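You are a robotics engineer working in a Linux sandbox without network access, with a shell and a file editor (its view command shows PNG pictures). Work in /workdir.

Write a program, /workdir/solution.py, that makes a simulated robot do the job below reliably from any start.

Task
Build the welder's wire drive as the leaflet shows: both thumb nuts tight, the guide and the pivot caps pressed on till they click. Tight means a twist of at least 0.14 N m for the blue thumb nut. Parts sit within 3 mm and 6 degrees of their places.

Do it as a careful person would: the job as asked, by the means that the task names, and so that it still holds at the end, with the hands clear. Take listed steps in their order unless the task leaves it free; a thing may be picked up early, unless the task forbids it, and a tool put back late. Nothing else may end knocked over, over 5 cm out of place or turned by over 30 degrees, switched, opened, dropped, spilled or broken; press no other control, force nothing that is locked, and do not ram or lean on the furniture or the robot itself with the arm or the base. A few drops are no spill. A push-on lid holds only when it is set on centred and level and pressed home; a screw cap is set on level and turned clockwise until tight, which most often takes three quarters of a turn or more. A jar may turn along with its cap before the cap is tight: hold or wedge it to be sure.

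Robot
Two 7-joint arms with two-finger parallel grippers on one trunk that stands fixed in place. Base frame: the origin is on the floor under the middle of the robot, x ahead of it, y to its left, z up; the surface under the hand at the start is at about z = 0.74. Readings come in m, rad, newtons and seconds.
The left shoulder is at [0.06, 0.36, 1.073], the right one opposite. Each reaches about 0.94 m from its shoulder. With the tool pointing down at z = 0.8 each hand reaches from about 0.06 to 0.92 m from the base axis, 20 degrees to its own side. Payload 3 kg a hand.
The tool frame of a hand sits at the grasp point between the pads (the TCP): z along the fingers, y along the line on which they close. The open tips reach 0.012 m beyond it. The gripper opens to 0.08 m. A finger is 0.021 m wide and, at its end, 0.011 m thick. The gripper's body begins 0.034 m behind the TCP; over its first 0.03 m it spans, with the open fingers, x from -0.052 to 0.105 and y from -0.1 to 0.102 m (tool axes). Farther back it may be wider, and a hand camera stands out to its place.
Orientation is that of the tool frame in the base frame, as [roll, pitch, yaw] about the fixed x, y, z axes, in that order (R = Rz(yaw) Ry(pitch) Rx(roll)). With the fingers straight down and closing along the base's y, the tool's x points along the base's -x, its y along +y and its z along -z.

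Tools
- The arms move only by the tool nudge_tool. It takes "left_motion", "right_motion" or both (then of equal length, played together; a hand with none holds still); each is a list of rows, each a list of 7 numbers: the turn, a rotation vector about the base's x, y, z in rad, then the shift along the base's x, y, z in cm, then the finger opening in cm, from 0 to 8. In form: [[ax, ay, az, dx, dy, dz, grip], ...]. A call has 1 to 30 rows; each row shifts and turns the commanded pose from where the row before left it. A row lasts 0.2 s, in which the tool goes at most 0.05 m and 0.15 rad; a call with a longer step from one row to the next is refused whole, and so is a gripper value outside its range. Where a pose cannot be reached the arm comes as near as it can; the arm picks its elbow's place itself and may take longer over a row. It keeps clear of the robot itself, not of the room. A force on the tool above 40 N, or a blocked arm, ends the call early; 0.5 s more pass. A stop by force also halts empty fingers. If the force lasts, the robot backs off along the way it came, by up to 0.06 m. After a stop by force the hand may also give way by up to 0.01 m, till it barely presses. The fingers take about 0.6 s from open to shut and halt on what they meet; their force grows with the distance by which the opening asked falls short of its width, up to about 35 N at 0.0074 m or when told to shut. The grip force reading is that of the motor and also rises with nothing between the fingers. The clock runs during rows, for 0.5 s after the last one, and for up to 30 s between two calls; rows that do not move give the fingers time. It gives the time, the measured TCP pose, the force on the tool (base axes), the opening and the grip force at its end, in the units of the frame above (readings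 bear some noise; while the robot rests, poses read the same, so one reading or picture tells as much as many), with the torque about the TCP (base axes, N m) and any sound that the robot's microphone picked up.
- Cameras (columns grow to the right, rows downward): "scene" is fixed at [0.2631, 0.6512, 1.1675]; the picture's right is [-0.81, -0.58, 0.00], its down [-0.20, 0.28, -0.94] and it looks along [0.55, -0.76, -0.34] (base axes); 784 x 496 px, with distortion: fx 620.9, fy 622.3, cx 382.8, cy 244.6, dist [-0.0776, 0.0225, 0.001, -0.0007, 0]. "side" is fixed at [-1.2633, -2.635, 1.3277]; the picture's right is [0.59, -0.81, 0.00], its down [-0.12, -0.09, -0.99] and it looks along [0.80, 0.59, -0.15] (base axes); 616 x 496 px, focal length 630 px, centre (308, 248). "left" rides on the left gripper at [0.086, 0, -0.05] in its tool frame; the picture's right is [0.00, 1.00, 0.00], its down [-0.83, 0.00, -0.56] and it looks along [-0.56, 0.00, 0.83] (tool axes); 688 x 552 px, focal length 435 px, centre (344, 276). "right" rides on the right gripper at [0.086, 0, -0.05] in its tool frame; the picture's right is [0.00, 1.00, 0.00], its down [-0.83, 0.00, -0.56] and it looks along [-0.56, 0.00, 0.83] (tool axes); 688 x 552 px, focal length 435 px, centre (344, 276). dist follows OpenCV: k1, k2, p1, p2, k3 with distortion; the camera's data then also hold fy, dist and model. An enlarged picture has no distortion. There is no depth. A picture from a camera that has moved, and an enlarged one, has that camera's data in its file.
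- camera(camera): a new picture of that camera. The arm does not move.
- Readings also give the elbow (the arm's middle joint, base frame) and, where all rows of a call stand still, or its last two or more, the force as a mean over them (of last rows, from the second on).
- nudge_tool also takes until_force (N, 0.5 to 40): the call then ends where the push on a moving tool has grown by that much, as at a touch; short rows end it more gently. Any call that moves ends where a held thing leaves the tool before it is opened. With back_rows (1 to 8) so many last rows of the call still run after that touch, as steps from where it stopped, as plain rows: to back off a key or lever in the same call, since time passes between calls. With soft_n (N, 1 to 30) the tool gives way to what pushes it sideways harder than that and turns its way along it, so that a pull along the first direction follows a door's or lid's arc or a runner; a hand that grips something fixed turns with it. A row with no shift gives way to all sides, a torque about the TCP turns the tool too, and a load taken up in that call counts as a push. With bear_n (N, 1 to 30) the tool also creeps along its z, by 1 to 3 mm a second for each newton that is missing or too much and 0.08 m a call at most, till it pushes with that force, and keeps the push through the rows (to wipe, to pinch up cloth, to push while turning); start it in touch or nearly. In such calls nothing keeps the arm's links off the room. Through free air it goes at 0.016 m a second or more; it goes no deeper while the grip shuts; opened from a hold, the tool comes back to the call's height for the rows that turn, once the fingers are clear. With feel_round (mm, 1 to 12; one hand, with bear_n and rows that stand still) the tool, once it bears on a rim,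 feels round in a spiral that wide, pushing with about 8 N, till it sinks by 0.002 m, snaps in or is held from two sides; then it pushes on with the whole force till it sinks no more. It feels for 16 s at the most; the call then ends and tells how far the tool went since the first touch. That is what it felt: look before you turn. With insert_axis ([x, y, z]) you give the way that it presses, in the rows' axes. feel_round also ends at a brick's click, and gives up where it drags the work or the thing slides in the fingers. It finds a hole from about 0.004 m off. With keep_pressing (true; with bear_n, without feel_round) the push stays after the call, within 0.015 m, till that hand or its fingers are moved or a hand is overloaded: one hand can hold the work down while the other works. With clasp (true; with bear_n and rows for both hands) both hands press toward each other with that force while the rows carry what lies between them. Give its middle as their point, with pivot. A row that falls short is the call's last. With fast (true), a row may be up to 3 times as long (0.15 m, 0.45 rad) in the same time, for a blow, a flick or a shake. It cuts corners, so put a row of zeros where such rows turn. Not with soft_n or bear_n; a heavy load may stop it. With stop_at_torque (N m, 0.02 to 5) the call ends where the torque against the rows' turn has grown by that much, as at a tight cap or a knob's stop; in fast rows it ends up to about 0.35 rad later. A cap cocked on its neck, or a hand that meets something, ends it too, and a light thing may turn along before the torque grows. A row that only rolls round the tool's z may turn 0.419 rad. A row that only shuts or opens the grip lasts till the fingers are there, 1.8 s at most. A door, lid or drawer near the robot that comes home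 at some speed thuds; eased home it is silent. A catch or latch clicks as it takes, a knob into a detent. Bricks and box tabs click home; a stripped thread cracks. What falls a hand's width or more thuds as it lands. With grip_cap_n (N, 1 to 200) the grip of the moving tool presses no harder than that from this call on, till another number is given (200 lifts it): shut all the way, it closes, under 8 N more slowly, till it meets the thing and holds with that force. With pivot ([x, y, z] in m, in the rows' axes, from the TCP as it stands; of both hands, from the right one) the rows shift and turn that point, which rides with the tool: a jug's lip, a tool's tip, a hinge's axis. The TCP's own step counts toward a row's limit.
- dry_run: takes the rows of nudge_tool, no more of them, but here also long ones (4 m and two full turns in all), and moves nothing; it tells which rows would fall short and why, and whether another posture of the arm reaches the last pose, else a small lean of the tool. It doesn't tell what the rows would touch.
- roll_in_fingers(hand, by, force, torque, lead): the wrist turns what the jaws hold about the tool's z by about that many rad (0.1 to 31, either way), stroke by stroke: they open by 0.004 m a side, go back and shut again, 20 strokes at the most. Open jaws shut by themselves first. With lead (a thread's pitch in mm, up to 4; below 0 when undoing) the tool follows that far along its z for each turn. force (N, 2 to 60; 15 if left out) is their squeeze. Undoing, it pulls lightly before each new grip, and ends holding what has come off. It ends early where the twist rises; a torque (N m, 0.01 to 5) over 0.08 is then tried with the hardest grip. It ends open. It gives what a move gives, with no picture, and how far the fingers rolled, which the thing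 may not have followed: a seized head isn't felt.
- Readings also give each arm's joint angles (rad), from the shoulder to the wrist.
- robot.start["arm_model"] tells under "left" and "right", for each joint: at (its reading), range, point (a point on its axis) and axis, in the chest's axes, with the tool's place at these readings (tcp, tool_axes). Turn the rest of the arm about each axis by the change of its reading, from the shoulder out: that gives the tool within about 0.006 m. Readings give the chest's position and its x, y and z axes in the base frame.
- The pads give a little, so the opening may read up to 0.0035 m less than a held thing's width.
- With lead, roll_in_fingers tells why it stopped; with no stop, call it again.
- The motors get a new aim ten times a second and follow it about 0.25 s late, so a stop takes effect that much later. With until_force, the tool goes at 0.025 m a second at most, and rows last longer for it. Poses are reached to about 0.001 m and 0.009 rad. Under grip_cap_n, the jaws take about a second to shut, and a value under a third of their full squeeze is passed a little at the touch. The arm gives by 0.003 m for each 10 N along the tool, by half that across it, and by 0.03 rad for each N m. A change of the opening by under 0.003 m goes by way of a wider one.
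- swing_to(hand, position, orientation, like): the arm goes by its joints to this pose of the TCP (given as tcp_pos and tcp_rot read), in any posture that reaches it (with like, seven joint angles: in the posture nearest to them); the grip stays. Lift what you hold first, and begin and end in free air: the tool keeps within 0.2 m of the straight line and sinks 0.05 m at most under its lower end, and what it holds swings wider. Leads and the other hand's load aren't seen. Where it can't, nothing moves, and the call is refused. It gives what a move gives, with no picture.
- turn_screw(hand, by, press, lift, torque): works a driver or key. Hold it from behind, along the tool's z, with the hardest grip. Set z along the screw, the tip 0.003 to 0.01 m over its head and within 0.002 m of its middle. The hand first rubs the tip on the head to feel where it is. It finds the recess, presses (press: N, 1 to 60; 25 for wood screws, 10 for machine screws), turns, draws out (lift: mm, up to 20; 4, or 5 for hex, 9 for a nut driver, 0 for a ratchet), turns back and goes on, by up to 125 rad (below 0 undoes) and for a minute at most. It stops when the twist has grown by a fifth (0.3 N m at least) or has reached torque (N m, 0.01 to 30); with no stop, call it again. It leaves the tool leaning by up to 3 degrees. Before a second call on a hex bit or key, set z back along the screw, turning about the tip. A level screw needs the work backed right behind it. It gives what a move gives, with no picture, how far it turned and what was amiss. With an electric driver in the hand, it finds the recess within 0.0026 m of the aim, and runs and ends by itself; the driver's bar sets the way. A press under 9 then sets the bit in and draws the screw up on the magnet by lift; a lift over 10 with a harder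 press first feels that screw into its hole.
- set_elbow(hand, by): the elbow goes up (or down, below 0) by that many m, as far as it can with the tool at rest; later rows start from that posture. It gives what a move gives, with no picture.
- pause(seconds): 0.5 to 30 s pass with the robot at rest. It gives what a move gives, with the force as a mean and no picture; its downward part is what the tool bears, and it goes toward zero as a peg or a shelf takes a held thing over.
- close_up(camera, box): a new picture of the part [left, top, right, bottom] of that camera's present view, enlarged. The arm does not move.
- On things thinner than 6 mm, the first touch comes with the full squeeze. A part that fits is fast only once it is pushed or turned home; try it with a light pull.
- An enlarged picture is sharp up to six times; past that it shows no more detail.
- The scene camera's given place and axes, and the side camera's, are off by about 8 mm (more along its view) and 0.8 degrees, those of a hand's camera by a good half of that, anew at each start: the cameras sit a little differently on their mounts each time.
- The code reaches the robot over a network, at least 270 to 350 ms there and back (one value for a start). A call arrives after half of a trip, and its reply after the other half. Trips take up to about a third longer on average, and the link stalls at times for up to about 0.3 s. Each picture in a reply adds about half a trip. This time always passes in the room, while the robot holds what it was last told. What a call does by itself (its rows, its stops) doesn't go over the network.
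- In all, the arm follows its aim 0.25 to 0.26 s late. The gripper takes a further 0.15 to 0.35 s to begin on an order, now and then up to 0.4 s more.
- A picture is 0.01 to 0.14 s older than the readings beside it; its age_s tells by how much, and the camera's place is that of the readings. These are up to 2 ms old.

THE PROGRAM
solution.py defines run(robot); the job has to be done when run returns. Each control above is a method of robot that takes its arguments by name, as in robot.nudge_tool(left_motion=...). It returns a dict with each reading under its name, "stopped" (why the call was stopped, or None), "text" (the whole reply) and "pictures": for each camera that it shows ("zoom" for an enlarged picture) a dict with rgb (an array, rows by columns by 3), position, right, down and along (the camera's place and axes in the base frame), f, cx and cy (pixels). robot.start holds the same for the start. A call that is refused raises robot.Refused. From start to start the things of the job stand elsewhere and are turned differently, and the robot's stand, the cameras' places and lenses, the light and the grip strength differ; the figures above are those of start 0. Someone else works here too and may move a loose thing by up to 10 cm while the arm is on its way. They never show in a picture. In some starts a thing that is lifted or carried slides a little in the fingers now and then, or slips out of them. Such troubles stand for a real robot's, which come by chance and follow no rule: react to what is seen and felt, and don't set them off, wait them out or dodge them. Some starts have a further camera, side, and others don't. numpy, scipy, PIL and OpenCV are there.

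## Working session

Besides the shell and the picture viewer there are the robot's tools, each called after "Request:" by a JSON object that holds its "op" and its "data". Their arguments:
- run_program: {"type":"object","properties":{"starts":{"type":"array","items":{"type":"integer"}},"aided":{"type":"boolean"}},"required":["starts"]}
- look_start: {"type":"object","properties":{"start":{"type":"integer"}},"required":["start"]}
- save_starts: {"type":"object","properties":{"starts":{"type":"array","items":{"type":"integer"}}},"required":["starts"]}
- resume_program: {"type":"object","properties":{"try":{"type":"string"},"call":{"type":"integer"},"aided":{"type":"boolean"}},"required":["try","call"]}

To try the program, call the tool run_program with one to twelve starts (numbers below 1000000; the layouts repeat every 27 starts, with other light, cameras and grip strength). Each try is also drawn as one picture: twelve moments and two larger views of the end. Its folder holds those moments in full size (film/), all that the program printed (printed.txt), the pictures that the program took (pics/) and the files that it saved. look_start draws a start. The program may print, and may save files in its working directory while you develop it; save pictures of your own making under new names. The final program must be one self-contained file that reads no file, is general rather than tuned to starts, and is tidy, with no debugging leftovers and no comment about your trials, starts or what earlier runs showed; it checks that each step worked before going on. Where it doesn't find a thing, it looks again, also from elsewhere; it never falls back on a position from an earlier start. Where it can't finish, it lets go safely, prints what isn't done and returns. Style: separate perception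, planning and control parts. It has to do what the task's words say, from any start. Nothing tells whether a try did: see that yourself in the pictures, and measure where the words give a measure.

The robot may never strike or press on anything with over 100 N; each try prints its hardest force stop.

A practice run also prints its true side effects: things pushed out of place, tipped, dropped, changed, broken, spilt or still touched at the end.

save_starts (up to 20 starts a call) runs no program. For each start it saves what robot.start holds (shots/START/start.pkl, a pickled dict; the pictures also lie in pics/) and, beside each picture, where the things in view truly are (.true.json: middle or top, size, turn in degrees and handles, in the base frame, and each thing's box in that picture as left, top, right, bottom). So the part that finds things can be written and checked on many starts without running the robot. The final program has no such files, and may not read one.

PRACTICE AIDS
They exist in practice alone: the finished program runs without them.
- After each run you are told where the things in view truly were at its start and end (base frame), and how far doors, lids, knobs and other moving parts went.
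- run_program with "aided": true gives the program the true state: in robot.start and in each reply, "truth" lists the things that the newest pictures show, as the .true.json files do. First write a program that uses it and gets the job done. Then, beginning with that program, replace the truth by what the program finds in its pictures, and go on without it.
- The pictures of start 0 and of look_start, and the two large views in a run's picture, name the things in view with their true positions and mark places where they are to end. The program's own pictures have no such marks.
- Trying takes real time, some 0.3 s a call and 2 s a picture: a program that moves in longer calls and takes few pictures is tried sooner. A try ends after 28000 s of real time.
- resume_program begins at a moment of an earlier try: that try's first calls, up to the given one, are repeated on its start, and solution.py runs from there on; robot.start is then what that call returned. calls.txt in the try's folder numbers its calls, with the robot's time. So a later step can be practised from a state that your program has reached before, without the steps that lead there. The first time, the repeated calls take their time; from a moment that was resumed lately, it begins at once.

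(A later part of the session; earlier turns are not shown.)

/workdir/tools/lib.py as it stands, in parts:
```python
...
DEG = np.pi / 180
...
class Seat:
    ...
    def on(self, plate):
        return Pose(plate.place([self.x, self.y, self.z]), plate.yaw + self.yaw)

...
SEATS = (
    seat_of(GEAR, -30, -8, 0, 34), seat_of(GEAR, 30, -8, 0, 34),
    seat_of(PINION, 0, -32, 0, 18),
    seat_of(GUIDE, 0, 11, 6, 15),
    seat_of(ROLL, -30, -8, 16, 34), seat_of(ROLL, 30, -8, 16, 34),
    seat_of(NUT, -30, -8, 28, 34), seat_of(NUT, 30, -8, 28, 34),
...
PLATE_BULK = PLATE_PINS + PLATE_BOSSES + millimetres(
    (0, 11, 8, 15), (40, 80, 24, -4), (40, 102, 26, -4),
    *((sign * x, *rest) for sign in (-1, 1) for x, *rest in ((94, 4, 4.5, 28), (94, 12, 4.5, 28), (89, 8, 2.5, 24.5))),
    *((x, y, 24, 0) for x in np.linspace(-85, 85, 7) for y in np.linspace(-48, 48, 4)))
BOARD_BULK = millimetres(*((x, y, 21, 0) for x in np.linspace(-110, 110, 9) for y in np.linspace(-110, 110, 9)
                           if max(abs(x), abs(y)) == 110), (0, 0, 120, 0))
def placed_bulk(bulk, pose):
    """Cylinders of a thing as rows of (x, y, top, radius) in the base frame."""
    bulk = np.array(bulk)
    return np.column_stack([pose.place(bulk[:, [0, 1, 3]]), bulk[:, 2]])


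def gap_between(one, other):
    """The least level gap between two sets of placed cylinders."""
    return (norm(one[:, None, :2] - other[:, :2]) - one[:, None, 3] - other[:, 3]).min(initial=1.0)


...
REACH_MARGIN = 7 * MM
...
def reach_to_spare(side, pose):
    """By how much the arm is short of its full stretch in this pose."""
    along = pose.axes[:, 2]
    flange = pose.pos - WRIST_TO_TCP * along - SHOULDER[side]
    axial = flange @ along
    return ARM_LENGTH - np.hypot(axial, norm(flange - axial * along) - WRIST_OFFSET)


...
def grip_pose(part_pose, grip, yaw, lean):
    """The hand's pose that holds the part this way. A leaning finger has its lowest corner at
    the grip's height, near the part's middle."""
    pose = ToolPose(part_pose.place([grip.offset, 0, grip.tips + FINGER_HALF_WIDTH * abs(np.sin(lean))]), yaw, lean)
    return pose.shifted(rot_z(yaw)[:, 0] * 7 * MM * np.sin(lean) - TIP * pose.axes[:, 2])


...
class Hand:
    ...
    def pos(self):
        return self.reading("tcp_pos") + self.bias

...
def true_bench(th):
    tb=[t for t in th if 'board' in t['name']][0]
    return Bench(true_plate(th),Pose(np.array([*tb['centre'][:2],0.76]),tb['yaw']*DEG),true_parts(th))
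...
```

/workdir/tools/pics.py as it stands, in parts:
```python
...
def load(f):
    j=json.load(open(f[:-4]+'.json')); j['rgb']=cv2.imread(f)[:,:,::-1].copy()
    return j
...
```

```bash
cd /workdir && cat src/c_plan.py src/d_control.py
```

```text
# ======================================================================================
# Planning
# ======================================================================================

REACH_MARGIN = 7 * MM
LEAST_CLEARANCE, GOOD_CLEARANCE = 1.2 * MM, 5 * MM
LEANS = np.array([0, -4, 4, -8, 8, -12, 12, -16, -20, -24, -28, -32, -36, -40]) * DEG
STAGING_COST = 1.6


def bearing(side, point):
    offset = point - SHOULDER[side]
    return np.arctan2(offset[1], offset[0])


def yaw_limits(side, point):
    return bearing(side, point) + np.array(YAW_RANGE[side]) + [0.25, -0.25]


def reach_to_spare(side, pose):
    """By how much the arm is short of its full stretch in this pose."""
    along = pose.axes[:, 2]
    flange = pose.pos - WRIST_TO_TCP * along - SHOULDER[side]
    axial = flange @ along
    return ARM_LENGTH - np.hypot(axial, norm(flange - axial * along) - WRIST_OFFSET)


def within_reach(side, pose, margin):
    """The pose, drawn toward the shoulder as far as the arm needs."""
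    inward = rot_z(bearing(side, pose.pos))[:, 0] * -1
    for _ in range(3):
        pose = pose.shifted(inward * max(0.0, margin - reach_to_spare(side, pose)))
    return pose


def viewpoint(side, point, distance, turn, lean):
    """A pose in which the hand's camera looks at the point; `turn` counts from the arm's bearing."""
    pose = ToolPose(np.zeros(3), np.clip(bearing(side, point) + turn, *yaw_limits(side, point)), lean)
    return within_reach(side, pose.shifted(point - pose.axes @ (CAMERA_AT + distance * CAMERA_ALONG)), 0.02)


def park_pose(side):
    return ToolPose(SHOULDER[side] + [0.42, np.sign(SHOULDER[side][1]) * 0.05, -0.09])


def hand_points(opening):
    """Points on the fingers and under the gripper's body, in the tool frame."""
    across = np.linspace(-FINGER_HALF_WIDTH, FINGER_HALF_WIDTH, 5)
    outline = millimetres((0, 12), (5.5, 12), (11, 12), (14, 2), (17, -8), (22, -20), (27, -30), (0, -8))
    fingers = [(x, sign * (opening / 2 + y), z) for x in across for y, z in outline for sign in (-1, 1)]
    body = [(x, y, -0.034) for x in (-0.045, -0.022, 0, 0.022, 0.045) for y in np.linspace(-0.1, 0.1, 17)]
    camera = [(x, y, -0.034) for x in (0.06, 0.075, 0.09, 0.105) for y in (-0.025, -0.012, 0, 0.012, 0.025)]
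    return np.array(fingers + body + camera)


def clearance(points, obstacles):
    """The least gap between points and upright cylinders that they come down on from above."""
    beside = norm(points[:, None, :2] - obstacles[:, :2]) - obstacles[:, 3]
    return np.maximum(beside, points[:, None, 2] - obstacles[:, 2]).min(initial=1.0)


def grip_pose(part_pose, grip, yaw, lean):
    """The hand's pose that holds the part this way. A leaning finger has its lowest corner at
    the grip's height, near the part's middle."""
    pose = ToolPose(part_pose.place([grip.offset, 0, grip.tips + FINGER_HALF_WIDTH * abs(np.sin(lean))]), yaw, lean)
    return pose.shifted(rot_z(yaw)[:, 0] * 7 * MM * np.sin(lean) - TIP * pose.axes[:, 2])


def grip_options(side, part_pose, grip, lean, obstacles, far_edge):
    """The free and reachable poses of a hand on a part at this pose, each with a cost that
    grows as it comes near obstacles or out beyond the far edge of the work."""
    low, high = yaw_limits(side, part_pose.pos)
    step, phase = (10 * DEG, 0.0) if grip.angle is None else (np.pi, part_pose.yaw + grip.angle + grip.askew)
    hand = hand_points(grip.opening)
    near = obstacles[(norm(obstacles[:, :2] - part_pose.pos[:2]) < 0.15 + obstacles[:, 3])
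                     & (obstacles[:, 2] > part_pose.pos[2] + 0.5 * MM)]
    options = []
    for yaw in phase + step * np.arange(np.ceil((low - phase) / step), np.floor((high - phase) / step) + 1):
        pose = grip_pose(part_pose, grip, yaw, lean)
        if reach_to_spare(side, pose) > REACH_MARGIN:
            points = pose.pos + hand @ pose.axes.T
            gap = clearance(points, near)
            if gap > LEAST_CLEARANCE:
                options.append((pose, max(0.0, GOOD_CLEARANCE - gap) / (2 * MM)
                                + max(0.0, points[:, 0].max() - far_edge) / (40 * MM)))
    return options


@dataclass
class Transfer:
    """How a hand takes a part from one pose to another, which may be its seat."""
    cost: float
    part: Part
    side: str
    grip: Grip
    pick: ToolPose
    place: ToolPose
    target: Pose
    to_seat: bool


def plan_transfer(side, bench, part, source, target, exact, limit=np.inf):
    """The best way, cheaper than the limit, for a hand to take the part from the source pose to the
    target; or None. Only grips that don't turn the part are `exact` enough for a seat."""
    kind, obstacles, far_edge = part.kind, bench.obstacles(but=part), bench.corners()[:, 0].max()
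    best = None
    for lean, (rank, grip) in product(LEANS, enumerate(kind.grips)):
        base = abs(lean) / (8 * DEG) + 2 * (rank > 0) + abs(grip.askew) / (15 * DEG)
        if base > limit or (exact and grip.askew):
            continue
        picks = grip_options(side, source, grip, lean, obstacles, far_edge)
        places = grip_options(side, target, replace(grip, askew=0.0), lean, obstacles, far_edge) if picks else []
        for (pick_pose, pick_cost), (place, place_cost) in product(picks, places):
            turn = place.yaw - pick_pose.yaw
            if not kind.period or abs(wrap(source.yaw + grip.askew + turn - target.yaw, kind.period)) < DEG:
                cost = base + pick_cost + place_cost + 0.1 * abs(turn) + style_cost(side, kind, target, place)
                if cost < limit:
                    best, limit = Transfer(cost, part, side, grip, pick_pose, place, target, exact), cost
    return best


def style_cost(side, kind, target, place):
    """An arm is best held with its roller under the camera, and a nut with the wrist wound back."""
    if kind is ARM:
        return 0.5 * (1 + np.cos(place.yaw - target.yaw))
    if kind is NUT:
        return 0.3 * (yaw_limits(side, target.pos)[1] - place.yaw)
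    return 0.1 * abs(place.yaw - bearing(side, target.pos))


def free_spots(bench, part, count=8):
    """Level places with room for the part and a hand, the best for both arms first."""
    hull = cv2.convexHull(np.float32(bench.corners()[:, :2]))
    spots = bench.on_surface(grid_round(bench.corners().mean(axis=0), 0.3, 12 * MM))
    spots = spots[[cv2.pointPolygonTest(hull, (x, y), True) > 0 for x, y, _ in spots]]
    spots = spots[spots[:, 2] < bench.plate.pos[2] - MM]
    obstacles = bench.obstacles(but=part)
    gaps = norm(spots[:, None, :2] - obstacles[:, :2]) - obstacles[:, 3]
    room = np.where(obstacles[:, 2] > spots[:, None, 2] + MM, gaps, 1.0).min(axis=1)
    to_edge = np.abs(BOARD_HALF - np.abs(bench.board.local(spots)[:, :2]).max(axis=1))
    size = max(abs(x - middle_of(part.kind)) + radius for x, _, radius, _ in part.kind.bulk)
    stretch = sum(np.maximum(0.0, norm(spots[:, :2] - shoulder[:2]) - 0.77) for shoulder in SHOULDER.values())
    merit = np.minimum(room - size, 22 * MM) + 0.3 * np.minimum(to_edge - size, 15 * MM) - 0.6 * stretch
    merit -= 6 * MM * (spots[:, 2] < bench.board.pos[2] - MM)
    merit[(room < size + 4 * MM) | (to_edge < size + 2 * MM)] = -np.inf
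    chosen = []
    while len(chosen) < count and merit.max() > -np.inf:
        chosen.append(spots[merit.argmax()])
        merit[norm(spots - chosen[-1]) < 25 * MM] = -np.inf
    return chosen


def middle_of(kind):
    """Where a part's middle lies on its x axis."""
    return np.mean([min(x - radius for x, _, radius, _ in kind.bulk), max(x + radius for x, _, radius, _ in kind.bulk)])


def poses_at(spot, kind):
    yaws = np.arange(0, max(kind.period, 1e-3), 30 * DEG)
    return [Pose(spot - rot_z(yaw)[:, 0] * middle_of(kind), yaw) for yaw in yaws]


def plan_next_move(builder, bench, seat):
    """The next transfer that brings a part toward this seat: the builder's own to the seat, or
    either hand's to a spot that suits the builder better. None if there is no way."""
    goal, parts = seat.on(bench.plate), [part for part in bench.loose if part.kind is seat.kind]
    best, least = None, np.inf
    for part in parts:
        best = plan_transfer(builder, bench, part, part.pose, goal, True, least) or best
        least = best.cost if best else least
    for part in parts if least > STAGING_COST else ():
        for rank, spot in enumerate(free_spots(bench, part)):
            for pose in poses_at(spot, part.kind) if rank < 3 or best is None else ():
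                cost = STAGING_COST + 0.2 * rank
                onward = plan_transfer(builder, bench, part, pose, goal, True, least - cost)
                for side in SHOULDER if onward else ():
                    staging = plan_transfer(side, bench, part, part.pose, pose, False, (least - cost - onward.cost) / 0.4)
                    if staging:
                        best, least = staging, cost + onward.cost + 0.4 * staging.cost
    return best


def turning_range(side, axis, grip, lean, obstacles):
    """The widest span of yaws (high, low) through which a hand can turn a part on this axis."""
    hand, spans = hand_points(grip.opening), [[]]
    for yaw in np.arange(*yaw_limits(side, axis.pos)[::-1], -5 * DEG):
        pose = grip_pose(axis, grip, yaw, lean)
        if reach_to_spare(side, pose) > REACH_MARGIN and clearance(pose.pos + hand @ pose.axes.T, obstacles) > LEAST_CLEARANCE:
            spans[-1].append(yaw)
        else:
            spans.append([])
    span = max(spans, key=len) or [0.0]
    return span[0], span[-1]


# ======================================================================================
# Control
# ======================================================================================

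STILL = [(np.zeros(3), np.zeros(3))]


class Setback(Exception):
    """A step went wrong in a way that a new look and a new try may mend."""


class Hand:
    """One arm with its gripper and camera."""

    def __init__(self, robot, side):
        self.robot, self.side = robot, side
        self.mount, self.bias = np.zeros(6), np.zeros(3)
        self.reply, self.clicked = robot.start, False
        self.hold = self.last_seen = None
        self.opening_asked = FULL_OPEN
        self.aim_pos, self.aim_axes = self.pos, self.axes

    # ---- readings

    def reading(self, name):
        return self.reply[f"{self.side}_{name}"]

    @property
    def pos(self):
        return self.reading("tcp_pos") + self.bias

    @property
    def axes(self):
        return Rotation.from_euler("xyz", self.reading("tcp_rot")).as_matrix()

    @property
    def opening(self):
        return self.reading("opening")

    @property
    def pose(self):
        axes, middle = self.axes, yaw_limits(self.side, self.pos).mean()
        return ToolPose(self.pos, middle + wrap(np.arctan2(-axes[0, 1], axes[1, 1]) - middle), np.arcsin(-axes[2, 0]))

    def holds(self, grip):
        return -4.5 * MM < self.opening - grip.width < 2 * MM

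    # ---- moves

    def play(self, rows, **options):
        """Runs rows of (turn, shift), keeps track of the arm's aim, and gives the reason of a stop."""
        motion = [[*map(float, turn), *map(float, 100 * shift), float(100 * self.opening_asked)] for turn, shift in rows]
        self.reply = self.robot.nudge_tool(**{f"{self.side}_motion": motion}, **options)
        heard = " ".join(line for line in self.reply["text"].splitlines() if line.startswith("heard"))
        for sound in re.findall("snap|click|pop", heard):
            self.clicked = sound != "pop"
        for turn, shift in rows:
            self.aim_pos = self.aim_pos + shift
            self.aim_axes = Rotation.from_rotvec(turn).as_matrix() @ self.aim_axes
        lag = Rotation.from_matrix(self.axes @ self.aim_axes.T).as_rotvec()
        note("play", self, options, (self.pos - self.aim_pos) / MM)
        yielded = self.reply["stopped"] or {"bear_n", "soft_n"} & set(options) or norm(self.pos - self.aim_pos) > 8 * MM
        self.aim_pos = self.aim_pos + (1.0 if yielded else 0.3) * (self.pos - self.aim_pos)
        self.aim_axes = Rotation.from_rotvec((1.0 if yielded else 0.5) * lag).as_matrix() @ self.aim_axes
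        return self.reply["stopped"]

    def rows_through(self, legs, turn_step=0.135):
        """Rows through the legs of a path, each a (pose, longest step)."""
        rows, start = [], replace(self.pose, pos=self.aim_pos)
        pos, axes = self.aim_pos, self.aim_axes
        for goal, step in legs:
            turn = np.hypot(goal.yaw - start.yaw, goal.lean - start.lean)
            count = int(max(np.ceil(norm(goal.pos - start.pos) / step), np.ceil(turn / turn_step)))
            for k in range(1, count + 1):
                pose = within_reach(self.side, start.blend(goal, k / count), 2 * MM)
                rows.append((Rotation.from_matrix(pose.axes @ axes.T).as_rotvec(), pose.pos - pos))
                pos, axes = pose.pos, pose.axes
            start = goal
        return rows

    def follow(self, legs, settle=0, **options):
        """Goes along a path; gives the reason if it was stopped on the way."""
        rows = self.rows_through(legs) + STILL * settle
        for first in range(0, len(rows), 30):
            if self.play(rows[first:first + 30], **options):
                return self.reply["stopped"]
        return None

    def travel(self, goal, height, opening=None):
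        """Rises to the height, goes across and comes to rest at the goal."""
        step = 25 * MM if self.hold else 38 * MM
        legs = [(goal.at_least(height), step)] + [(goal, step)] * int(goal.pos[2] < height)
        if self.pos[2] < height - 8 * MM:
            legs.insert(0, (self.pose.at_least(height), 20 * MM))
        if opening is not None:
            self.opening_asked = opening
        stop = self.follow(legs, settle=2)
        if stop:
            raise Setback(f"the {self.side} hand was stopped on its way: {stop}")

    def lower(self, goal, force, slow=8 * MM):
        """Comes straight down on the goal, the last stretch slowly; tells whether it met something."""
        line = goal.at_least(self.aim_pos[2] - 5 * MM)
        return bool(self.follow([(line, 5 * MM), (goal.raised(min(slow, line.pos[2] - goal.pos[2])), 5 * MM),
                                 (goal, 1.6 * MM)], until_force=force))

    def lift(self, height, force):
        """Goes straight up, gently; tells whether something held it back."""
        return bool(self.follow([(replace(self.pose, pos=self.aim_pos + height * UP), 4 * MM)], until_force=force))

    def twist(self, angle, step, **options):
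        """Turns the held nut about the vertical, following its thread; gives the reason of a stop."""
        count = int(np.clip(np.ceil(abs(angle) / step), 1, 30))
        return self.play([(UP * angle / count, UP * THREAD_PITCH * angle / (2 * np.pi * count))] * count, **options)

    def set_opening(self, opening, **options):
        self.opening_asked = opening
        self.play(STILL, **options)

    # ---- pictures

    def developed(self, picture):
        """A picture's own place tells the hand's more truly than the readings do."""
        change = picture["position"] - self.axes @ CAMERA_AT - self.pos
        self.bias, self.aim_pos = self.bias + change, self.aim_pos + change
        return View(picture, self.mount)

    def look(self):
        return self.developed(self.robot.camera(camera=self.side)["pictures"][self.side])

    def zoom(self, point, radius):
        """An enlarged picture of a ball round this point."""
        whole = self.robot.start["pictures"][self.side]
        size = np.array(whole["rgb"].shape[1::-1])
        camera = np.column_stack([[0, 1, 0], np.cross(CAMERA_ALONG, [0, 1, 0]), CAMERA_ALONG])
        q = (self.axes.T @ (point - self.pos) - CAMERA_AT) @ camera - self.mount[:3]
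        middle = np.array([whole["cx"], whole["cy"]]) + whole["f"] * q[:2] / q[2]
        part = size * np.clip(2 * whole["f"] * radius * norm(q) / q[2] ** 2 / size[1], 1 / 6, 0.95)
        corner = np.clip(middle - part / 2, 0, size - part)
        box = [int(round(v)) for v in (*corner, *(corner + part))]
        return self.developed(self.robot.close_up(camera=self.side, box=box)["pictures"]["zoom"])

    def zoom_on(self, part_kind, pose, margin):
        reach = max(abs(x - middle_of(part_kind)) + radius for x, _, radius, _ in part_kind.bulk)
        return self.zoom(pose.place([middle_of(part_kind), 0, 0.8 * part_kind.height]), reach + margin)
```

```bash
cd /workdir && cat src/e_job.py tools/dev.py; cat tools/s.sh tools/n.sh
```

```text
# ======================================================================================
# The job
# ======================================================================================

# Viewpoints as (distance, turn from the arm's bearing, lean).
PLATE_VIEWS = ((0.28, 0, 0), (0.21, 80, 0), (0.24, -50, 0), (0.20, -115, -10), (0.27, -180, -30), (0.22, -180, -5))
BOARD_VIEWS = ((0.34, 0, -12), (0.23, -70, 0), (0.23, 85, 0), (0.26, 175, -25))
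SEARCH_POINTS = ((0.72, 0.26), (0.72, 0.08), (0.72, 0.42), (0.62, 0.2), (0.82, 0.2))
NUT_TORQUE = 0.22
SEATED = 2.5 * MM
MOST_TRIES = 14


class Job:
    def __init__(self, robot):
        self.robot = robot
        self.hands = {side: Hand(robot, side) for side in SHOULDER}
        self.builder = self.helper = self.bench = None

    @property
    def travel_z(self):
        return (self.bench.plate.pos[2] if self.bench else TABLE_Z + PLATE_HEIGHT) + 96 * MM

    def go(self, hand, pose, opening=None):
        """Takes a hand over a pose, once the other one is out of its way."""
        for other in self.hands.values():
            if other is not hand and norm(other.pos - park_pose(other.side).pos) > 0.03:
                other.travel(park_pose(other.side), self.travel_z)
        hand.travel(pose.at_least(self.travel_z), self.travel_z, opening)

    def view_of(self, hand, point, distance, turn, lean):
        self.go(hand, viewpoint(hand.side, point, distance, turn * DEG, lean * DEG))
        return hand.look()

    def views_round(self, sides):
        """Pictures of the table from one place after another."""
        for x, y in SEARCH_POINTS:
            for side in sides:
                point = np.array([x, y * np.sign(SHOULDER[side][1]), TABLE_Z])
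                yield self.view_of(self.hands[side], point, 0.38, 0, -10)

    def first_views(self, sides):
        for side in sides:
            yield View(self.robot.start["pictures"][side], self.hands[side].mount)
        yield from self.views_round(sides)

    # ---- finding things

    def survey_plate(self):
        """Finds the plate, and calibrates the camera of the hand that is nearer to it."""
        z = TABLE_Z + PLATE_HEIGHT
        for view in self.first_views(("left", "right")):
            plate, _ = find_plate(view, z, [], 9 * MM)
            if plate is None:
                continue
            self.builder, self.helper = sorted(self.hands.values(), key=lambda hand: norm(SHOULDER[hand.side] - plate.pos))
            sightings = []
            for place in PLATE_VIEWS:
                view = self.view_of(self.builder, plate.pos, *place)
                seen, screws = find_plate(view, z, [], 12 * MM)
                if seen and norm(seen.pos - plate.pos) > 25 * MM:
                    plate, sightings = seen, []
                sightings += [(view.picture, screws)] * bool(seen)
            if len(sightings) >= 4:
                mount, plate, residual = calibrate_on_plate(sightings, plate)
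                note("calibrated", mount[:3] / MM, mount[3:] / DEG, plate.pos / MM, plate.yaw / DEG, residual)
                if residual < 0.6:
                    self.builder.mount, self.bench = mount, Bench(plate)
                    return
        raise Setback("the drive plate wasn't found")

    def survey_board(self):
        """Finds the board with its parts, and calibrates the helper's camera on them."""
        z, bench = self.bench.table_z + BOARD_HEIGHT, self.bench
        for view in self.first_views((self.helper.side, self.builder.side)):
            board, _ = find_board(view, z)
            for _ in range(3 if board else 0):
                view = self.view_of(self.helper, board.pos, *BOARD_VIEWS[0])
                bench.board, whole = find_board(view, z)
                board = bench.board or board
                if whole:
                    parts = find_parts(view, grid_round(board.pos, 0.17, 1.2 * MM), bench.missing())
                    views = [view] + [self.view_of(self.helper, board.pos, *place) for place in BOARD_VIEWS[1:]]
                    mount, residual = calibrate_on_parts([view.picture for view in views], parts)
                    note("calibrated", mount[:3] / MM, mount[3:] / DEG, len(parts), residual)
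                    if residual < 0.8:
                        self.helper.mount = mount
                        for view in views[::3]:
                            self.take_stock(View(view.picture, mount))
                        return
        raise Setback("the parts board wasn't found")

    def take_stock(self, view):
        """Adds the missing parts that this picture shows to the known ones."""
        bench = self.bench
        board, whole = find_board(view, bench.board.pos[2])
        if whole:
            bench.board = board
        places = bench.on_surface(grid_round(bench.corners().mean(axis=0), 0.38, 1.2 * MM))
        fitted = [Part(seat.kind, seat.on(bench.plate)) for seat in bench.fitted]
        bench.loose += find_parts(view, places, bench.missing(), bench.loose + fitted)
        note("stock", bench)

    def search_parts(self):
        """Looks the table over afresh, till all the parts that aren't fitted are found."""
        bench = self.bench
        bench.loose = []
        views = chain((self.view_of(self.helper, bench.board.pos, 0.38, *place[1:]) for place in BOARD_VIEWS[:2]),
                      (self.view_of(self.builder, bench.plate.pos, 0.32, *place[1:]) for place in PLATE_VIEWS[:4]),
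                      self.views_round([self.builder.side]), self.views_round([self.helper.side]))
        for view in views:
            self.take_stock(view)
            if not bench.missing():
                return

    def follow_plate(self):
        """Measures the plate again from where the builder is, or else from elsewhere."""
        bench, hand = self.bench, self.builder
        for place in (None, *PLATE_VIEWS):
            view = self.view_of(hand, bench.plate.pos, place[0] + 0.04, *place[1:]) if place else hand.look()
            plate, screws = find_plate(view, bench.plate.pos[2], bench.fitted, 1.5 * MM, bench.plate)
            if plate and (plate_shift(plate, bench.plate) < 6 * MM or len(screws) > 2):
                note("plate", (plate.pos - bench.plate.pos) / MM, wrap(plate.yaw - bench.plate.yaw) / DEG)
                bench.plate = plate
                return
        raise Setback("the drive plate isn't where it was")

    def look_for(self, hand, part, strictness):
        """The part's pose as the hand over it sees it; a setback if it has moved."""
        kind, known = part.kind, part.pose
        seen = locate(hand.zoom_on(kind, known, 16 * MM), kind, known, 12 * MM, strictness=strictness)
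        if seen is None:
            self.bench.loose.remove(part)
            raise Setback(f"the {kind.name} isn't where it was")
        if norm(seen.pos - known.pos) > 4 * MM or abs(seen.yaw - known.yaw) > 6 * DEG:
            part.pose = seen
            raise Setback(f"the {kind.name} has moved")
        return seen

    # ---- taking and setting down

    def take(self, plan):
        """Grips a part as planned, after a look from above and another from close by."""
        hand, part, grip = self.hands[plan.side], plan.part, plan.grip
        self.go(hand, plan.pick, grip.opening)
        seen = self.look_for(hand, part, 0.9)
        goal = grip_pose(seen, grip, plan.pick.yaw + seen.yaw - part.pose.yaw, plan.pick.lean)
        part.pose = seen
        hand.travel(goal.raised(GUIDE.height + 10 * MM - grip.tips), hand.pos[2])
        close = self.look_for(hand, part, 0.5)
        note("close", hand.pose.local(close.pos) / MM - hand.pose.local(seen.pos) / MM, (close.yaw - seen.yaw) / DEG)
        self.bench.loose.remove(part)
        if hand.lower(goal, force=5, slow=0):
            raise Setback(f"the fingers met something beside the {part.kind.name}")
        hand.set_opening(0.0)
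        if not hand.holds(grip):
            hand.set_opening(grip.opening)
            raise Setback(f"the {part.kind.name} wasn't gripped well")
        view = hand.zoom_on(part.kind, seen, 10 * MM)
        hand.hold, hand.last_seen, hand.clicked = Hold.of(part, grip, hand.pose), (view, hand.pose), False
        note("hold", hand.hold.within.pos / MM, hand.hold.within.yaw / DEG)

    def check_hold(self, hand):
        """Looks at the held part again, and allows for how far it has slid in the fingers."""
        hold = hand.hold
        if not hand.holds(hold.grip):
            raise Setback(f"the {hold.kind.name} has left the fingers")
        view = hand.zoom_on(hold.kind, hold.part_at(hand.pose), 10 * MM)
        sunk, pitch, match = slide_in_hand(hold, *hand.last_seen, view)
        note("slide", sunk / MM, pitch / DEG, match)
        if abs(sunk) > 0.6 * MM:
            hold.within, hand.last_seen = hold.within.raised(-sunk), (view, hand.pose)
        if match < 0.25 or abs(pitch) > 5 * DEG:
            raise Setback(f"the {hold.kind.name} has turned in the fingers")

    def let_go(self, hand):
        hand.set_opening(replace(hand.hold.grip, askew=0.0).opening)
        hand.hold = None
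        hand.travel(hand.pose.at_least(self.travel_z), self.travel_z)

    def set_down(self, hand, goal):
        """Lowers the held part till it stands, and lets go of it."""
        hold = hand.hold
        hand.lower(goal.raised(-3 * MM), force=3, slow=12 * MM)
        pose = hold.part_at(hand.pose)
        note("set down", (hand.pos - goal.pos) / MM)
        self.bench.loose.append(Part(hold.kind, replace(pose, pos=self.bench.on_surface(pose.pos))))
        self.let_go(hand)

    def stage(self, plan):
        """Sets a part down where the builder can take it better."""
        hand = self.hands[plan.side]
        self.take(plan)
        self.go(hand, hand.hold.tool_at(plan.target, plan.place.yaw))
        self.check_hold(hand)
        self.set_down(hand, hand.hold.tool_at(plan.target, plan.place.yaw))

    def empty_hands(self):
        """Puts what a hand still holds back where it was taken from."""
        for hand in self.hands.values():
            if hand.hold and hand.opening > 6 * MM:
                if hand.pos[2] < self.travel_z - 20 * MM and hand.lift(40 * MM, force=10):
                    self.bench.loose.append(Part(hand.hold.kind, hand.hold.part_at(hand.pose)))
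                    self.let_go(hand)
                else:
                    self.go(hand, hand.hold.taken_at)
                    self.set_down(hand, hand.hold.taken_at)
            hand.hold = None

    # ---- fitting

    def height(self, seat):
        """How far the held part is over its seat."""
        return self.builder.hold.part_at(self.builder.pose).pos[2] - seat.on(self.bench.plate).pos[2]

    def fit(self, seat, plan):
        hand, bench = self.builder, self.bench
        self.take(plan)
        self.go(hand, hand.hold.tool_at(plan.target, plan.place.yaw))
        self.follow_plate()
        if norm(seat.on(bench.plate).pos - plan.target.pos) > 8 * MM:
            raise Setback("the drive plate has moved")
        goal = hand.hold.tool_at(seat.on(bench.plate), plan.place.yaw)
        if norm(hand.pos - goal.at_least(self.travel_z).pos) > 10 * MM:
            self.go(hand, goal)
        self.check_hold(hand)
        if seat.kind is NUT:
            self.screw_on(seat, goal.yaw)
        else:
            self.slide_on(seat, goal.yaw)
        if seat.kind in (GUIDE, CAP):
            self.press_home(seat)
        self.let_go(hand)
        self.check_seat(seat)
        bench.fitted.append(seat)

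    def check_seat(self, seat):
        """Sees that a part stays on its seat without the hand."""
        hand, bench = self.builder, self.bench
        heights = []
        for place in (None, None, *PLATE_VIEWS[1:3]):
            if place:
                self.go(hand, viewpoint(hand.side, seat.on(bench.plate).pos, 0.2, place[1] * DEG, 0.0))
            elif heights:
                self.follow_plate()
            height = height_over_seat(hand.zoom_on(seat.kind, seat.on(bench.plate), 15 * MM), seat, bench.plate)
            note("SEEN", seat.kind, height and height / MM)
            if height is not None and height < 3.2 * MM:
                return
            heights.append(height)
        if heights[-1] is not None:
            bench.loose.append(Part(seat.kind, seat.on(bench.plate).raised(heights[-1])))
        raise Setback(f"the {seat} isn't on its seat")

    def slide_on(self, seat, yaw):
        """Lowers the held part over its pin. It feels for the pin, or turns the part past what it rests on."""
        hand, kind, target = self.builder, seat.kind, seat.on(self.bench.plate)
        deep_enough = seat.pin_top - seat.z - 2.5 * MM if kind in (GUIDE, CAP) else SEATED
        for attempt in range(8):
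            hand.lower(hand.hold.tool_at(target, yaw).raised(-3 * MM), force=6)
            if not hand.holds(hand.hold.grip) or (attempt in (1, 4) and self.height(seat) > deep_enough):
                self.check_hold(hand)
            height = self.height(seat)
            note("height", height / MM, "off", (hand.hold.part_at(hand.pose).pos - seat.on(self.bench.plate).pos)[:2] / MM)
            if height < deep_enough or hand.clicked:
                return
            if kind is PINION and height < 13 * MM:
                yaw += 8 * DEG
                hand.lift(5 * MM, force=15)
            elif kind is ARM and height < 17 * MM:
                on_stop_pin = height < 9.5 * MM
                target.yaw += 3 * DEG * np.sign(seat.x) * (1 if on_stop_pin else -1)
                hand.lift(5 * MM, force=15)
            else:
                hand.play(STILL * 5, bear_n=10, feel_round=3 + attempt // 2, insert_axis=[0, 0, -1])
                note("height", self.height(seat) / MM, "off", (hand.hold.part_at(hand.pose).pos - seat.on(self.bench.plate).pos)[:2] / MM)
                if self.height(seat) < deep_enough or hand.clicked:
                    return
                if self.height(seat) < height - 2 * MM:
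                    target.pos[:2] = hand.hold.part_at(hand.pose).pos[:2]
                else:
                    hand.lift(6 * MM, force=15)
        raise Setback(f"the {seat} won't go down")

    def press_home(self, seat):
        """Presses harder and harder till the part clicks; without a click it has to stand a light pull."""
        hand = self.builder
        for force in (16, 24, 32):
            if not hand.clicked:
                hand.follow([(hand.pose.raised(-self.height(seat) - 12 * MM), 1.6 * MM)], until_force=force)
                note("pressed", self.height(seat) / MM)
        if not hand.clicked and not (self.height(seat) < SEATED and self.stands_a_pull()):
            raise Setback(f"the {seat} won't click")

    def stands_a_pull(self):
        hand = self.builder
        return hand.follow([(hand.pose.raised(5 * MM), 0.3 * MM)], until_force=3) and hand.holds(hand.hold.grip)

    def screw_on(self, seat, yaw):
        """Turns the held nut down its stud, stroke by stroke, and tightens it."""
        hand, axis = self.builder, seat.on(self.bench.plate)
        grip, lean, thread = hand.hold.grip, hand.hold.taken_at.lean, seat.pin_top - seat.z
        hand.lower(hand.hold.tool_at(axis, yaw).raised(thread - 5 * MM), force=3)
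        note("height", self.height(seat) / MM, "off", (hand.hold.part_at(hand.pose).pos - axis.pos)[:2] / MM)
        high, low = turning_range(hand.side, axis, grip, lean, self.bench.obstacles())
        note("range", high / DEG, low / DEG)
        turned = 0.0
        while turned * THREAD_PITCH / (2 * np.pi) < 1.7 * thread:
            if not hand.holds(grip):
                raise Setback("the thumb nut has left the fingers")
            start = hand.pose
            stopped = hand.twist(low - start.yaw, 0.3, stop_at_torque=0.15, bear_n=3)
            turned += max(start.yaw - hand.pose.yaw, 0.3)
            note("turned", turned / DEG, self.height(seat) / MM, "off", (hand.pos - axis.pos)[:2] / MM)
            if stopped and self.tighten():
                if turned * THREAD_PITCH / (2 * np.pi) > 0.5 * thread:
                    return
                break
            strain = 0.15 * MM * np.array(hand.reading("contact_force"))
            axis.pos[:2] += 0.6 * (hand.hold.part_at(hand.pose).pos + strain - axis.pos)[:2]
            nut = axis.raised(max(0.0, thread - turned * THREAD_PITCH / (2 * np.pi)))
            self.grip_anew(nut, high)
        self.unscrew(axis, turned, high, low)
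        raise Setback(f"the {seat} won't screw down")

    def grip_anew(self, nut, yaw):
        """Opens the fingers, swings the hand round the nut to this yaw and grips it again."""
        hand, hold = self.builder, self.builder.hold
        hand.set_opening(hold.grip.opening)
        hand.follow([(grip_pose(nut, hold.grip, yaw, hold.taken_at.lean), 5 * MM)])
        hand.set_opening(0.0)
        hold.within = Hold.of(Part(NUT, nut), hold.grip, hand.pose).within

    def tighten(self):
        """Twists the nut slowly; tells whether it stands the full torque twice over."""
        hand = self.builder
        for _ in range(2):
            stopped = hand.twist(-0.2, 0.02, stop_at_torque=NUT_TORQUE)
            note("torque", hand.reading("moment")[2])
            if not stopped:
                return False
        return True

    def unscrew(self, axis, angle, high, low):
        hand = self.builder
        for _ in range(int(np.ceil(min(angle, 4 * np.pi) / (high - low))) + 1):
            self.grip_anew(hand.hold.part_at(hand.pose), low)
            hand.twist(high - low, 0.3, stop_at_torque=0.5)

    # ---- the whole job

    def build(self, seat):
        """Brings a part to its seat; after a setback it looks again and starts anew."""
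        bench, trouble = self.bench, None
        for _ in range(MOST_TRIES):
            try:
                self.empty_hands()
                if bench.missing():
                    self.search_parts()
                plan = plan_next_move(self.builder.side, bench, seat)
                note("PLAN", seat.kind, plan)
                if plan is None:
                    break
                if plan.to_seat:
                    return self.fit(seat, plan)
                self.stage(plan)
            except Setback as setback:
                note("SETBACK", setback)
                trouble = setback
        raise Setback(trouble or f"no hand can take a {seat.kind.name}")

    def stand_clear(self):
        self.empty_hands()
        for hand in self.hands.values():
            hand.travel(park_pose(hand.side), self.travel_z)


def run(robot):
    job = Job(robot)
    try:
        job.survey_plate()
        job.survey_board()
        for seat in SEATS:
            job.build(seat)
    except Setback as setback:
        print("Stopped:", setback)
    job.stand_clear()
    for seat in SEATS:
        if not job.bench or seat not in job.bench.fitted:
            print("Not done:", seat)


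import pickle, os, time, sys
np.set_printoptions(precision=2,suppress=True,linewidth=250)
NOTES=open('notes.txt','w') if not os.environ.get('NO_NOTES') else None
VERBOSE=[False]
def fmt(a):
    if isinstance(a,Kind): return a.name.split()[-1]
    if isinstance(a,(float,np.floating)): return f'{a:.2f}'
    if isinstance(a,Transfer): return f'{a.side} cost {a.cost:.1f} w{a.grip.width*1000:.0f} askew {a.grip.askew/DEG:.0f} seat {a.to_seat} lean {a.pick.lean/DEG:.0f} yaw {a.pick.yaw/DEG:.0f}->{a.place.yaw/DEG:.0f} at {np.round(a.pick.pos*1000)} to {np.round(a.target.pos*1000)}'
    if isinstance(a,Bench): return f'board {np.round(a.board.pos*1000)} n={len(a.loose)} missing {[fmt(k) for k in a.missing()]} '+' '.join(f'{fmt(p.kind)}{np.round(p.pose.pos*1000)}' for p in a.loose)
    if isinstance(a,Hand):
        r=a.reply; ks=[l[:260] for l in r['text'].split('\n') if not l.startswith(('left_','right_','chest','time_s','left joints','right joints'))]
        return f"{a.side[0]} t{r.get('time_s')} p{np.round(a.pos*1000,1)} y{a.pose.yaw/DEG:.0f} F{a.reading('contact_force')} M{a.reading('moment')} o{a.opening*1000:.1f} g{a.reading('grasp_force')} "+' '.join(ks)
    return str(a)
def note(*a):
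    s=' '.join(map(fmt,a))
    if NOTES: NOTES.write(s+'\n'); NOTES.flush()
    if VERBOSE[0]: print(s)
def true_parts(truth):
    out=[]
    for t in truth:
        for k in LOOKS:
            if k.name==t['name']:
                p=Pose(np.array([*t['centre'][:2],t['foot_top_z'][0]]),t['yaw']*DEG)
                if k is ARM: p=Pose(p.place([-0.024,0,0]),p.yaw)
                out.append(Part(k,p))
    return out
def true_plate(truth):
    t=[t for t in truth if t['name']=='drive plate'][0]
    p=Pose(np.array([*t['centre'][:2],0.786]),t['yaw']*DEG); return Pose(p.place([0,-0.028,0]),p.yaw)
def true_bench(th):
    tb=[t for t in th if 'board' in t['name']][0]
    return Bench(true_plate(th),Pose(np.array([*tb['centre'][:2],0.76]),tb['yaw']*DEG),true_parts(th))
_dev=Hand.developed; NPIC=[0]
def _developed(self,picture):
    NPIC[0]+=1; note('pic',NPIC[0],self.side); return _dev(self,picture)
Hand.developed=_developed
#!/bin/sh
for r in "$@"; do echo "== $r"; awk '/^PLAN/{printf "\n%s %s%s %s:", $2,substr($3,1,1),$12,$6} /^locate/&&p{printf " L%s",$3} /^PLAN/{p=1} /^close|^slide|^height|^pressed|^set down|^SEEN|^SETBACK|^torque|^plate \[|^RIGHT|^DROP/{printf " | %s", $0} /^turned/{t=$2} /^torque/{printf " @%d",t} /heard/{match($0,/heard: [a-z]*/); printf " *%s", substr($0,RSTART+7,RLENGTH-7)}' runs/$r/notes.txt | tr -s ' ' | sed 's/height/h/g; s/\[ /[/g; s/ 0\. *\] 0.00/]/g; s/plate /P/g; s/slide /S/g; s/SEEN [a-z]* /seen /g; s/close /c/g; s/\(\.[0-9]\)[0-9]\([] ]\)/\1\2/g' | cut -c1-${W:-330}; echo; done
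#!/bin/sh
# n.sh run from to
sed -n "$2,$3p" runs/$1/notes.txt | sed 's/; the commanded pose[^{]*{/ {/; s/stopped in row \([0-9]*\) ([a-z]* hand): /STOP\1 /; s/the force on the tool changed by as much as was asked/touch/' | cut -c1-${4:-200}
```

```bash
cd /workdir && python3 - <<'E'
import json,glob,collections
c=collections.Counter()
for f in glob.glob('shots/*/pics/*.true.json'):
    d=json.load(open(f))
    th=d['things'] if isinstance(d,dict) else d
    for t in th: c[t['name']]+=1
print(c)
E
for r in 013_start108 013_start113; do grep -n "^torque" runs/$r/notes.txt | head -4; done; n=$(grep -n "^torque" runs/013_start113/notes.txt | head -1 | cut -d: -f1); tools/n.sh 013_start113 $((n-14)) $((n+6)) 330
```

```text
Counter({'black roll gear': 248, 'silver feed roll': 248, 'red pressure arm': 248, 'blue thumb nut': 248, 'yellow pivot cap': 248, 'drive plate': 124, 'brass pinion': 124, 'white wire guide': 124, 'drive parts board': 124})
436:torque -0.06
438:torque -0.07
531:torque 0.03
533:torque -0.06
380:torque -0.03
382:torque -0.15
448:torque -0.01
450:torque -0.12
turned 1470.83 1.83 off [ 0.77 -0.1 ]
play l t419.4 p[669.2 270.9 836.9] y-199 F[0.5, -0.2, -0.6] M[0.02, 0.01, 0.0] o34.6 g0.0  {} [0. 0. 0.]
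play l t426.4 p[670.  271.  836.1] y29 F[0.2, 0.7, -0.9] M[-0.02, -0.01, -0.02] o34.6 g0.0  {} [ 1.29  0.13 -0.68]
play l t429.2 p[670.2 271.4 837.3] y97 F[1.0, 0.3, 0.0] M[0.03, 0.01, 0.0] o34.6 g0.0  {} [1.25 0.5  0.76]
play l t430.7 p[669.6 271.3 837.5] y97 F[-2.6, -0.4, -0.3] M[0.02, 0.09, 0.03] o24.8 g21.4  {} [0.27 0.25 0.73]
play l t435.2 p[669.  270.9 836.3] y-199 F[-5.7, -0.3, 0.9] M[-0.02, 0.0, -0.01] o24.8 g21.2  {'stop_at_torque': 0.15, 'bear_n': 3} [-0.41 -0.22  0.13]
turned 1767.12 0.71 off [0.44 0.05]
play l t437.2 p[669.  270.9 836.3] y-199 F[0.6, -0.3, 0.1] M[0.02, -0.02, -0.02] o34.5 g0.0  {} [0. 0. 0.]
play l t444.2 p[670.5 272.1 836.1] y29 F[0.1, -1.0, 0.1] M[0.0, -0.03, 0.03] o34.5 g0.0  {} [1.89 1.28 0.09]
play l t446.9 p[670.  271.2 836.4] y97 F[1.0, 0.1, 0.1] M[-0.01, 0.03, -0.02] o34.5 g0.1  {} [0.94 0.02 0.45]
play l t448.4 p[669.6 271.1 836.4] y97 F[-1.5, -1.5, 0.3] M[-0.02, 0.01, -0.03] o24.7 g21.0  {} [ 0.26 -0.09  0.31]
play l t451.3 p[670.2 270.5 836. ] y-33 F[0.1, -1.0, -0.2] M[0.01, 0.0, 0.01] o24.4 g20.6 STOP10 the torque grew by the amount asked {'stop_at_torque': 0.15, 'bear_n': 3} [ 0.78 -0.66  0.64]
turned 1897.48 0.69 off [ 1.71 -0.29]
play l t453.6 p[670.2 270.4 836. ] y-37 F[0.2, 0.2, -1.1] M[0.0, 0.0, -0.03] o24.4 g21.0 STOP4 the torque grew by the amount asked {'stop_at_torque': 0.22} [ 0.   -0.1   0.03]
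torque -0.03
play l t455.0 p[670.2 270.4 836. ] y-38 F[0.8, 0.1, 0.1] M[0.04, 0.0, -0.15] o24.4 g20.3 STOP3 the torque grew by the amount asked {'stop_at_torque': 0.22} [0.   0.   0.03]
torque -0.15
play l t456.5 p[670.2 270.5 836. ] y-37 F[0.2, 0.1, 0.4] M[-0.01, 0.0, -0.01] o35.4 g0.1  {} [0.  0.1 0. ]
play l t458.4 p[669.7 270.8 881.7] y-37 F[0.0, -0.6, -0.3] M[-0.01, 0.01, 0.01] o35.4 g0.0  {} [-0.5   0.3  -0.12]
pic 59 left
seat score 0.64
```

```bash
cd /workdir && cat tools/plansim.py | head -40; cat > tools/short.py <<'E'
import os; os.environ['NO_NOTES']='1'
import sys,json,glob; sys.path.insert(0,'tools')
from lib import *
for s in range(27):
    th={}
    for f in glob.glob(f'shots/{s}/pics/*.true.json'):
        d=json.load(open(f)); d=d['things'] if isinstance(d,dict) else d
        if len(d)>len(th): th=d
    b=true_bench(th)
    sh=[REACH_MARGIN-reach_to_spare('left',grip_pose(st.on(b.plate),st.kind.grips[0],0,0)) for st in SEATS]
    print(s,np.round(b.plate.pos[:2]*1000),round(b.plate.yaw/DEG),np.round(np.array(sh)[[0,1,2,3,6,7,8,9]]*1000), 'gap',round(1000*gap_between(placed_bulk(PLATE_BULK,b.plate),placed_bulk(BOARD_BULK,b.board))), np.round(b.board.pos[:2]*1000))
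E
python3 tools/short.py
```

```text
import os,sys,time; os.environ['NO_NOTES']='1'; sys.path.insert(0,'tools')
from lib import *
from lay import things
for s in map(int,sys.argv[1:]):
    b=true_bench(things(s)); out=[]; t=time.time()
    for seat in SEATS:
        o=fmt(seat.kind)
        for _ in range(3):
            plan=plan_next_move('left',b,seat)
            if plan is None: o+=' NONE'; part=[p for p in b.loose if p.kind is seat.kind][0]; break
            part=plan.part; g=plan.grip
            extra=plan.cost-abs(plan.pick.lean)/8/DEG-2*(g is not seat.kind.grips[0])-abs(g.askew)/15/DEG
            o+=f" {plan.side[0]}{plan.pick.lean/DEG:.0f}"+(f"w{g.width/MM:.0f}" if g is not seat.kind.grips[0] else '')+(f"a{g.askew/DEG:.0f}" if g.askew else '')+'!'*int(extra>1.5)+'T'*int(plan.target.pos[2]<0.75)
            if plan.to_seat: break
            part.pose=plan.target
        if seat.kind is NUT and plan: h,l=turning_range('left',seat.on(b.plate),plan.grip,plan.pick.lean,b.obstacles()); o+=f'({(h-l)/DEG:.0f})'
        b.loose.remove(part); b.fitted.append(seat); out.append(o)
    print(s,f'{time.time()-t:.0f}s',', '.join(out),flush=True)
0 [766. 164.] 15 [ -85.  -34.  -48.  -71.  -88.  -36. -142.  -12.] gap 42 [ 805. -124.]
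1 [674. 218.] 90 [-151. -164. -136. -179. -154. -167. -170. -205.] gap 39 [718. -61.]
2 [733. 190.] -36 [-133.  -78. -115. -100. -136.  -81. -163.  -26.] gap 116 [ 718. -166.]
3 [660. 226.] -46 [-210. -160. -199. -177. -214. -163. -229. -108.] gap 58 [741. -77.]
4 [683. 322.] -170 [-144. -202. -179. -171. -147. -206.  -96. -240.] gap 95 [748. -61.]
5 [680. 243.] -88 [-179. -166. -197. -156. -182. -169. -155. -124.] gap 40 [740. -76.]
6 [773. 190.] -154 [ -46.  -92.  -85.  -59.  -48.  -95.    8. -105.] gap 88 [ 728. -172.]
7 [784. 225.] 63 [ -60.  -44.  -31.  -73.  -63.  -46. -104.  -60.] gap 130 [ 729. -151.]
8 [753. 186.] -139 [ -71. -106. -109.  -75.  -74. -109.  -20. -103.] gap 75 [ 721. -141.]
9 [627. 280.] -78 [-240. -220. -254. -215. -244. -223. -223. -175.] gap 39 [709.  -1.]
10 [758. 337.] -151 [ -76. -127. -114.  -94.  -78. -130.  -23. -149.] gap 114 [755. -53.]
11 [640. 256.] -94 [-217. -210. -239. -198. -220. -214. -188. -173.] gap 76 [718. -66.]
12 [669. 269.] -28 [-211. -155. -191. -179. -214. -158. -243. -104.] gap 77 [710. -49.]
13 [755. 167.] 52 [ -79.  -56.  -47.  -87.  -81.  -59. -126.  -67.] gap 56 [ 764. -142.]
14 [755. 307.] 99 [ -85.  -98.  -70. -112.  -87. -101. -104. -140.] gap 72 [715. -38.]
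15 [728. 248.] -20 [-149.  -91. -125. -118. -152.  -93. -189.  -43.] gap 194 [ 743. -173.]
16 [840. 284.] 82 [ -6.  -4.  17. -26.  -9.  -6. -39. -33.] gap 99 [753. -70.]
17 [791. 237.] 10 [ -81.  -25.  -45.  -61.  -84.  -27. -136.    6.] gap 98 [752. -89.]
18 [730. 160.] 176 [ -70. -128. -105.  -97.  -72. -131.  -21. -166.] gap 48 [ 734. -139.]
19 [686. 412.] 32 [-191. -138. -154. -175. -194. -141. -248. -113.] gap 171 [734. -17.]
20 [773. 200.] -27 [ -97.  -39.  -74.  -65.  -99.  -41. -133.   11.] gap 106 [ 765. -143.]
21 [719. 255.] 1 [-156.  -98. -123. -132. -159. -100. -209.  -60.] gap 85 [735. -66.]
22 [814. 231.] -79 [-50. -29. -63. -24. -52. -31. -34.  17.] gap 59 [753. -75.]
23 [664. 301.] -180 [-160. -219. -192. -190. -163. -223. -115. -263.] gap 63 [717. -34.]
24 [659. 324.] -116 [-191. -214. -226. -188. -194. -218. -145. -200.] gap 155 [714. -79.]
25 [776. 200.] 35 [ -77.  -37.  -40.  -73.  -79.  -39. -132.  -29.] gap 40 [765. -83.]
26 [829. 197.] 20 [-32.  18.   5. -19. -34.  16. -89.  40.] gap 53 [748. -92.]
```

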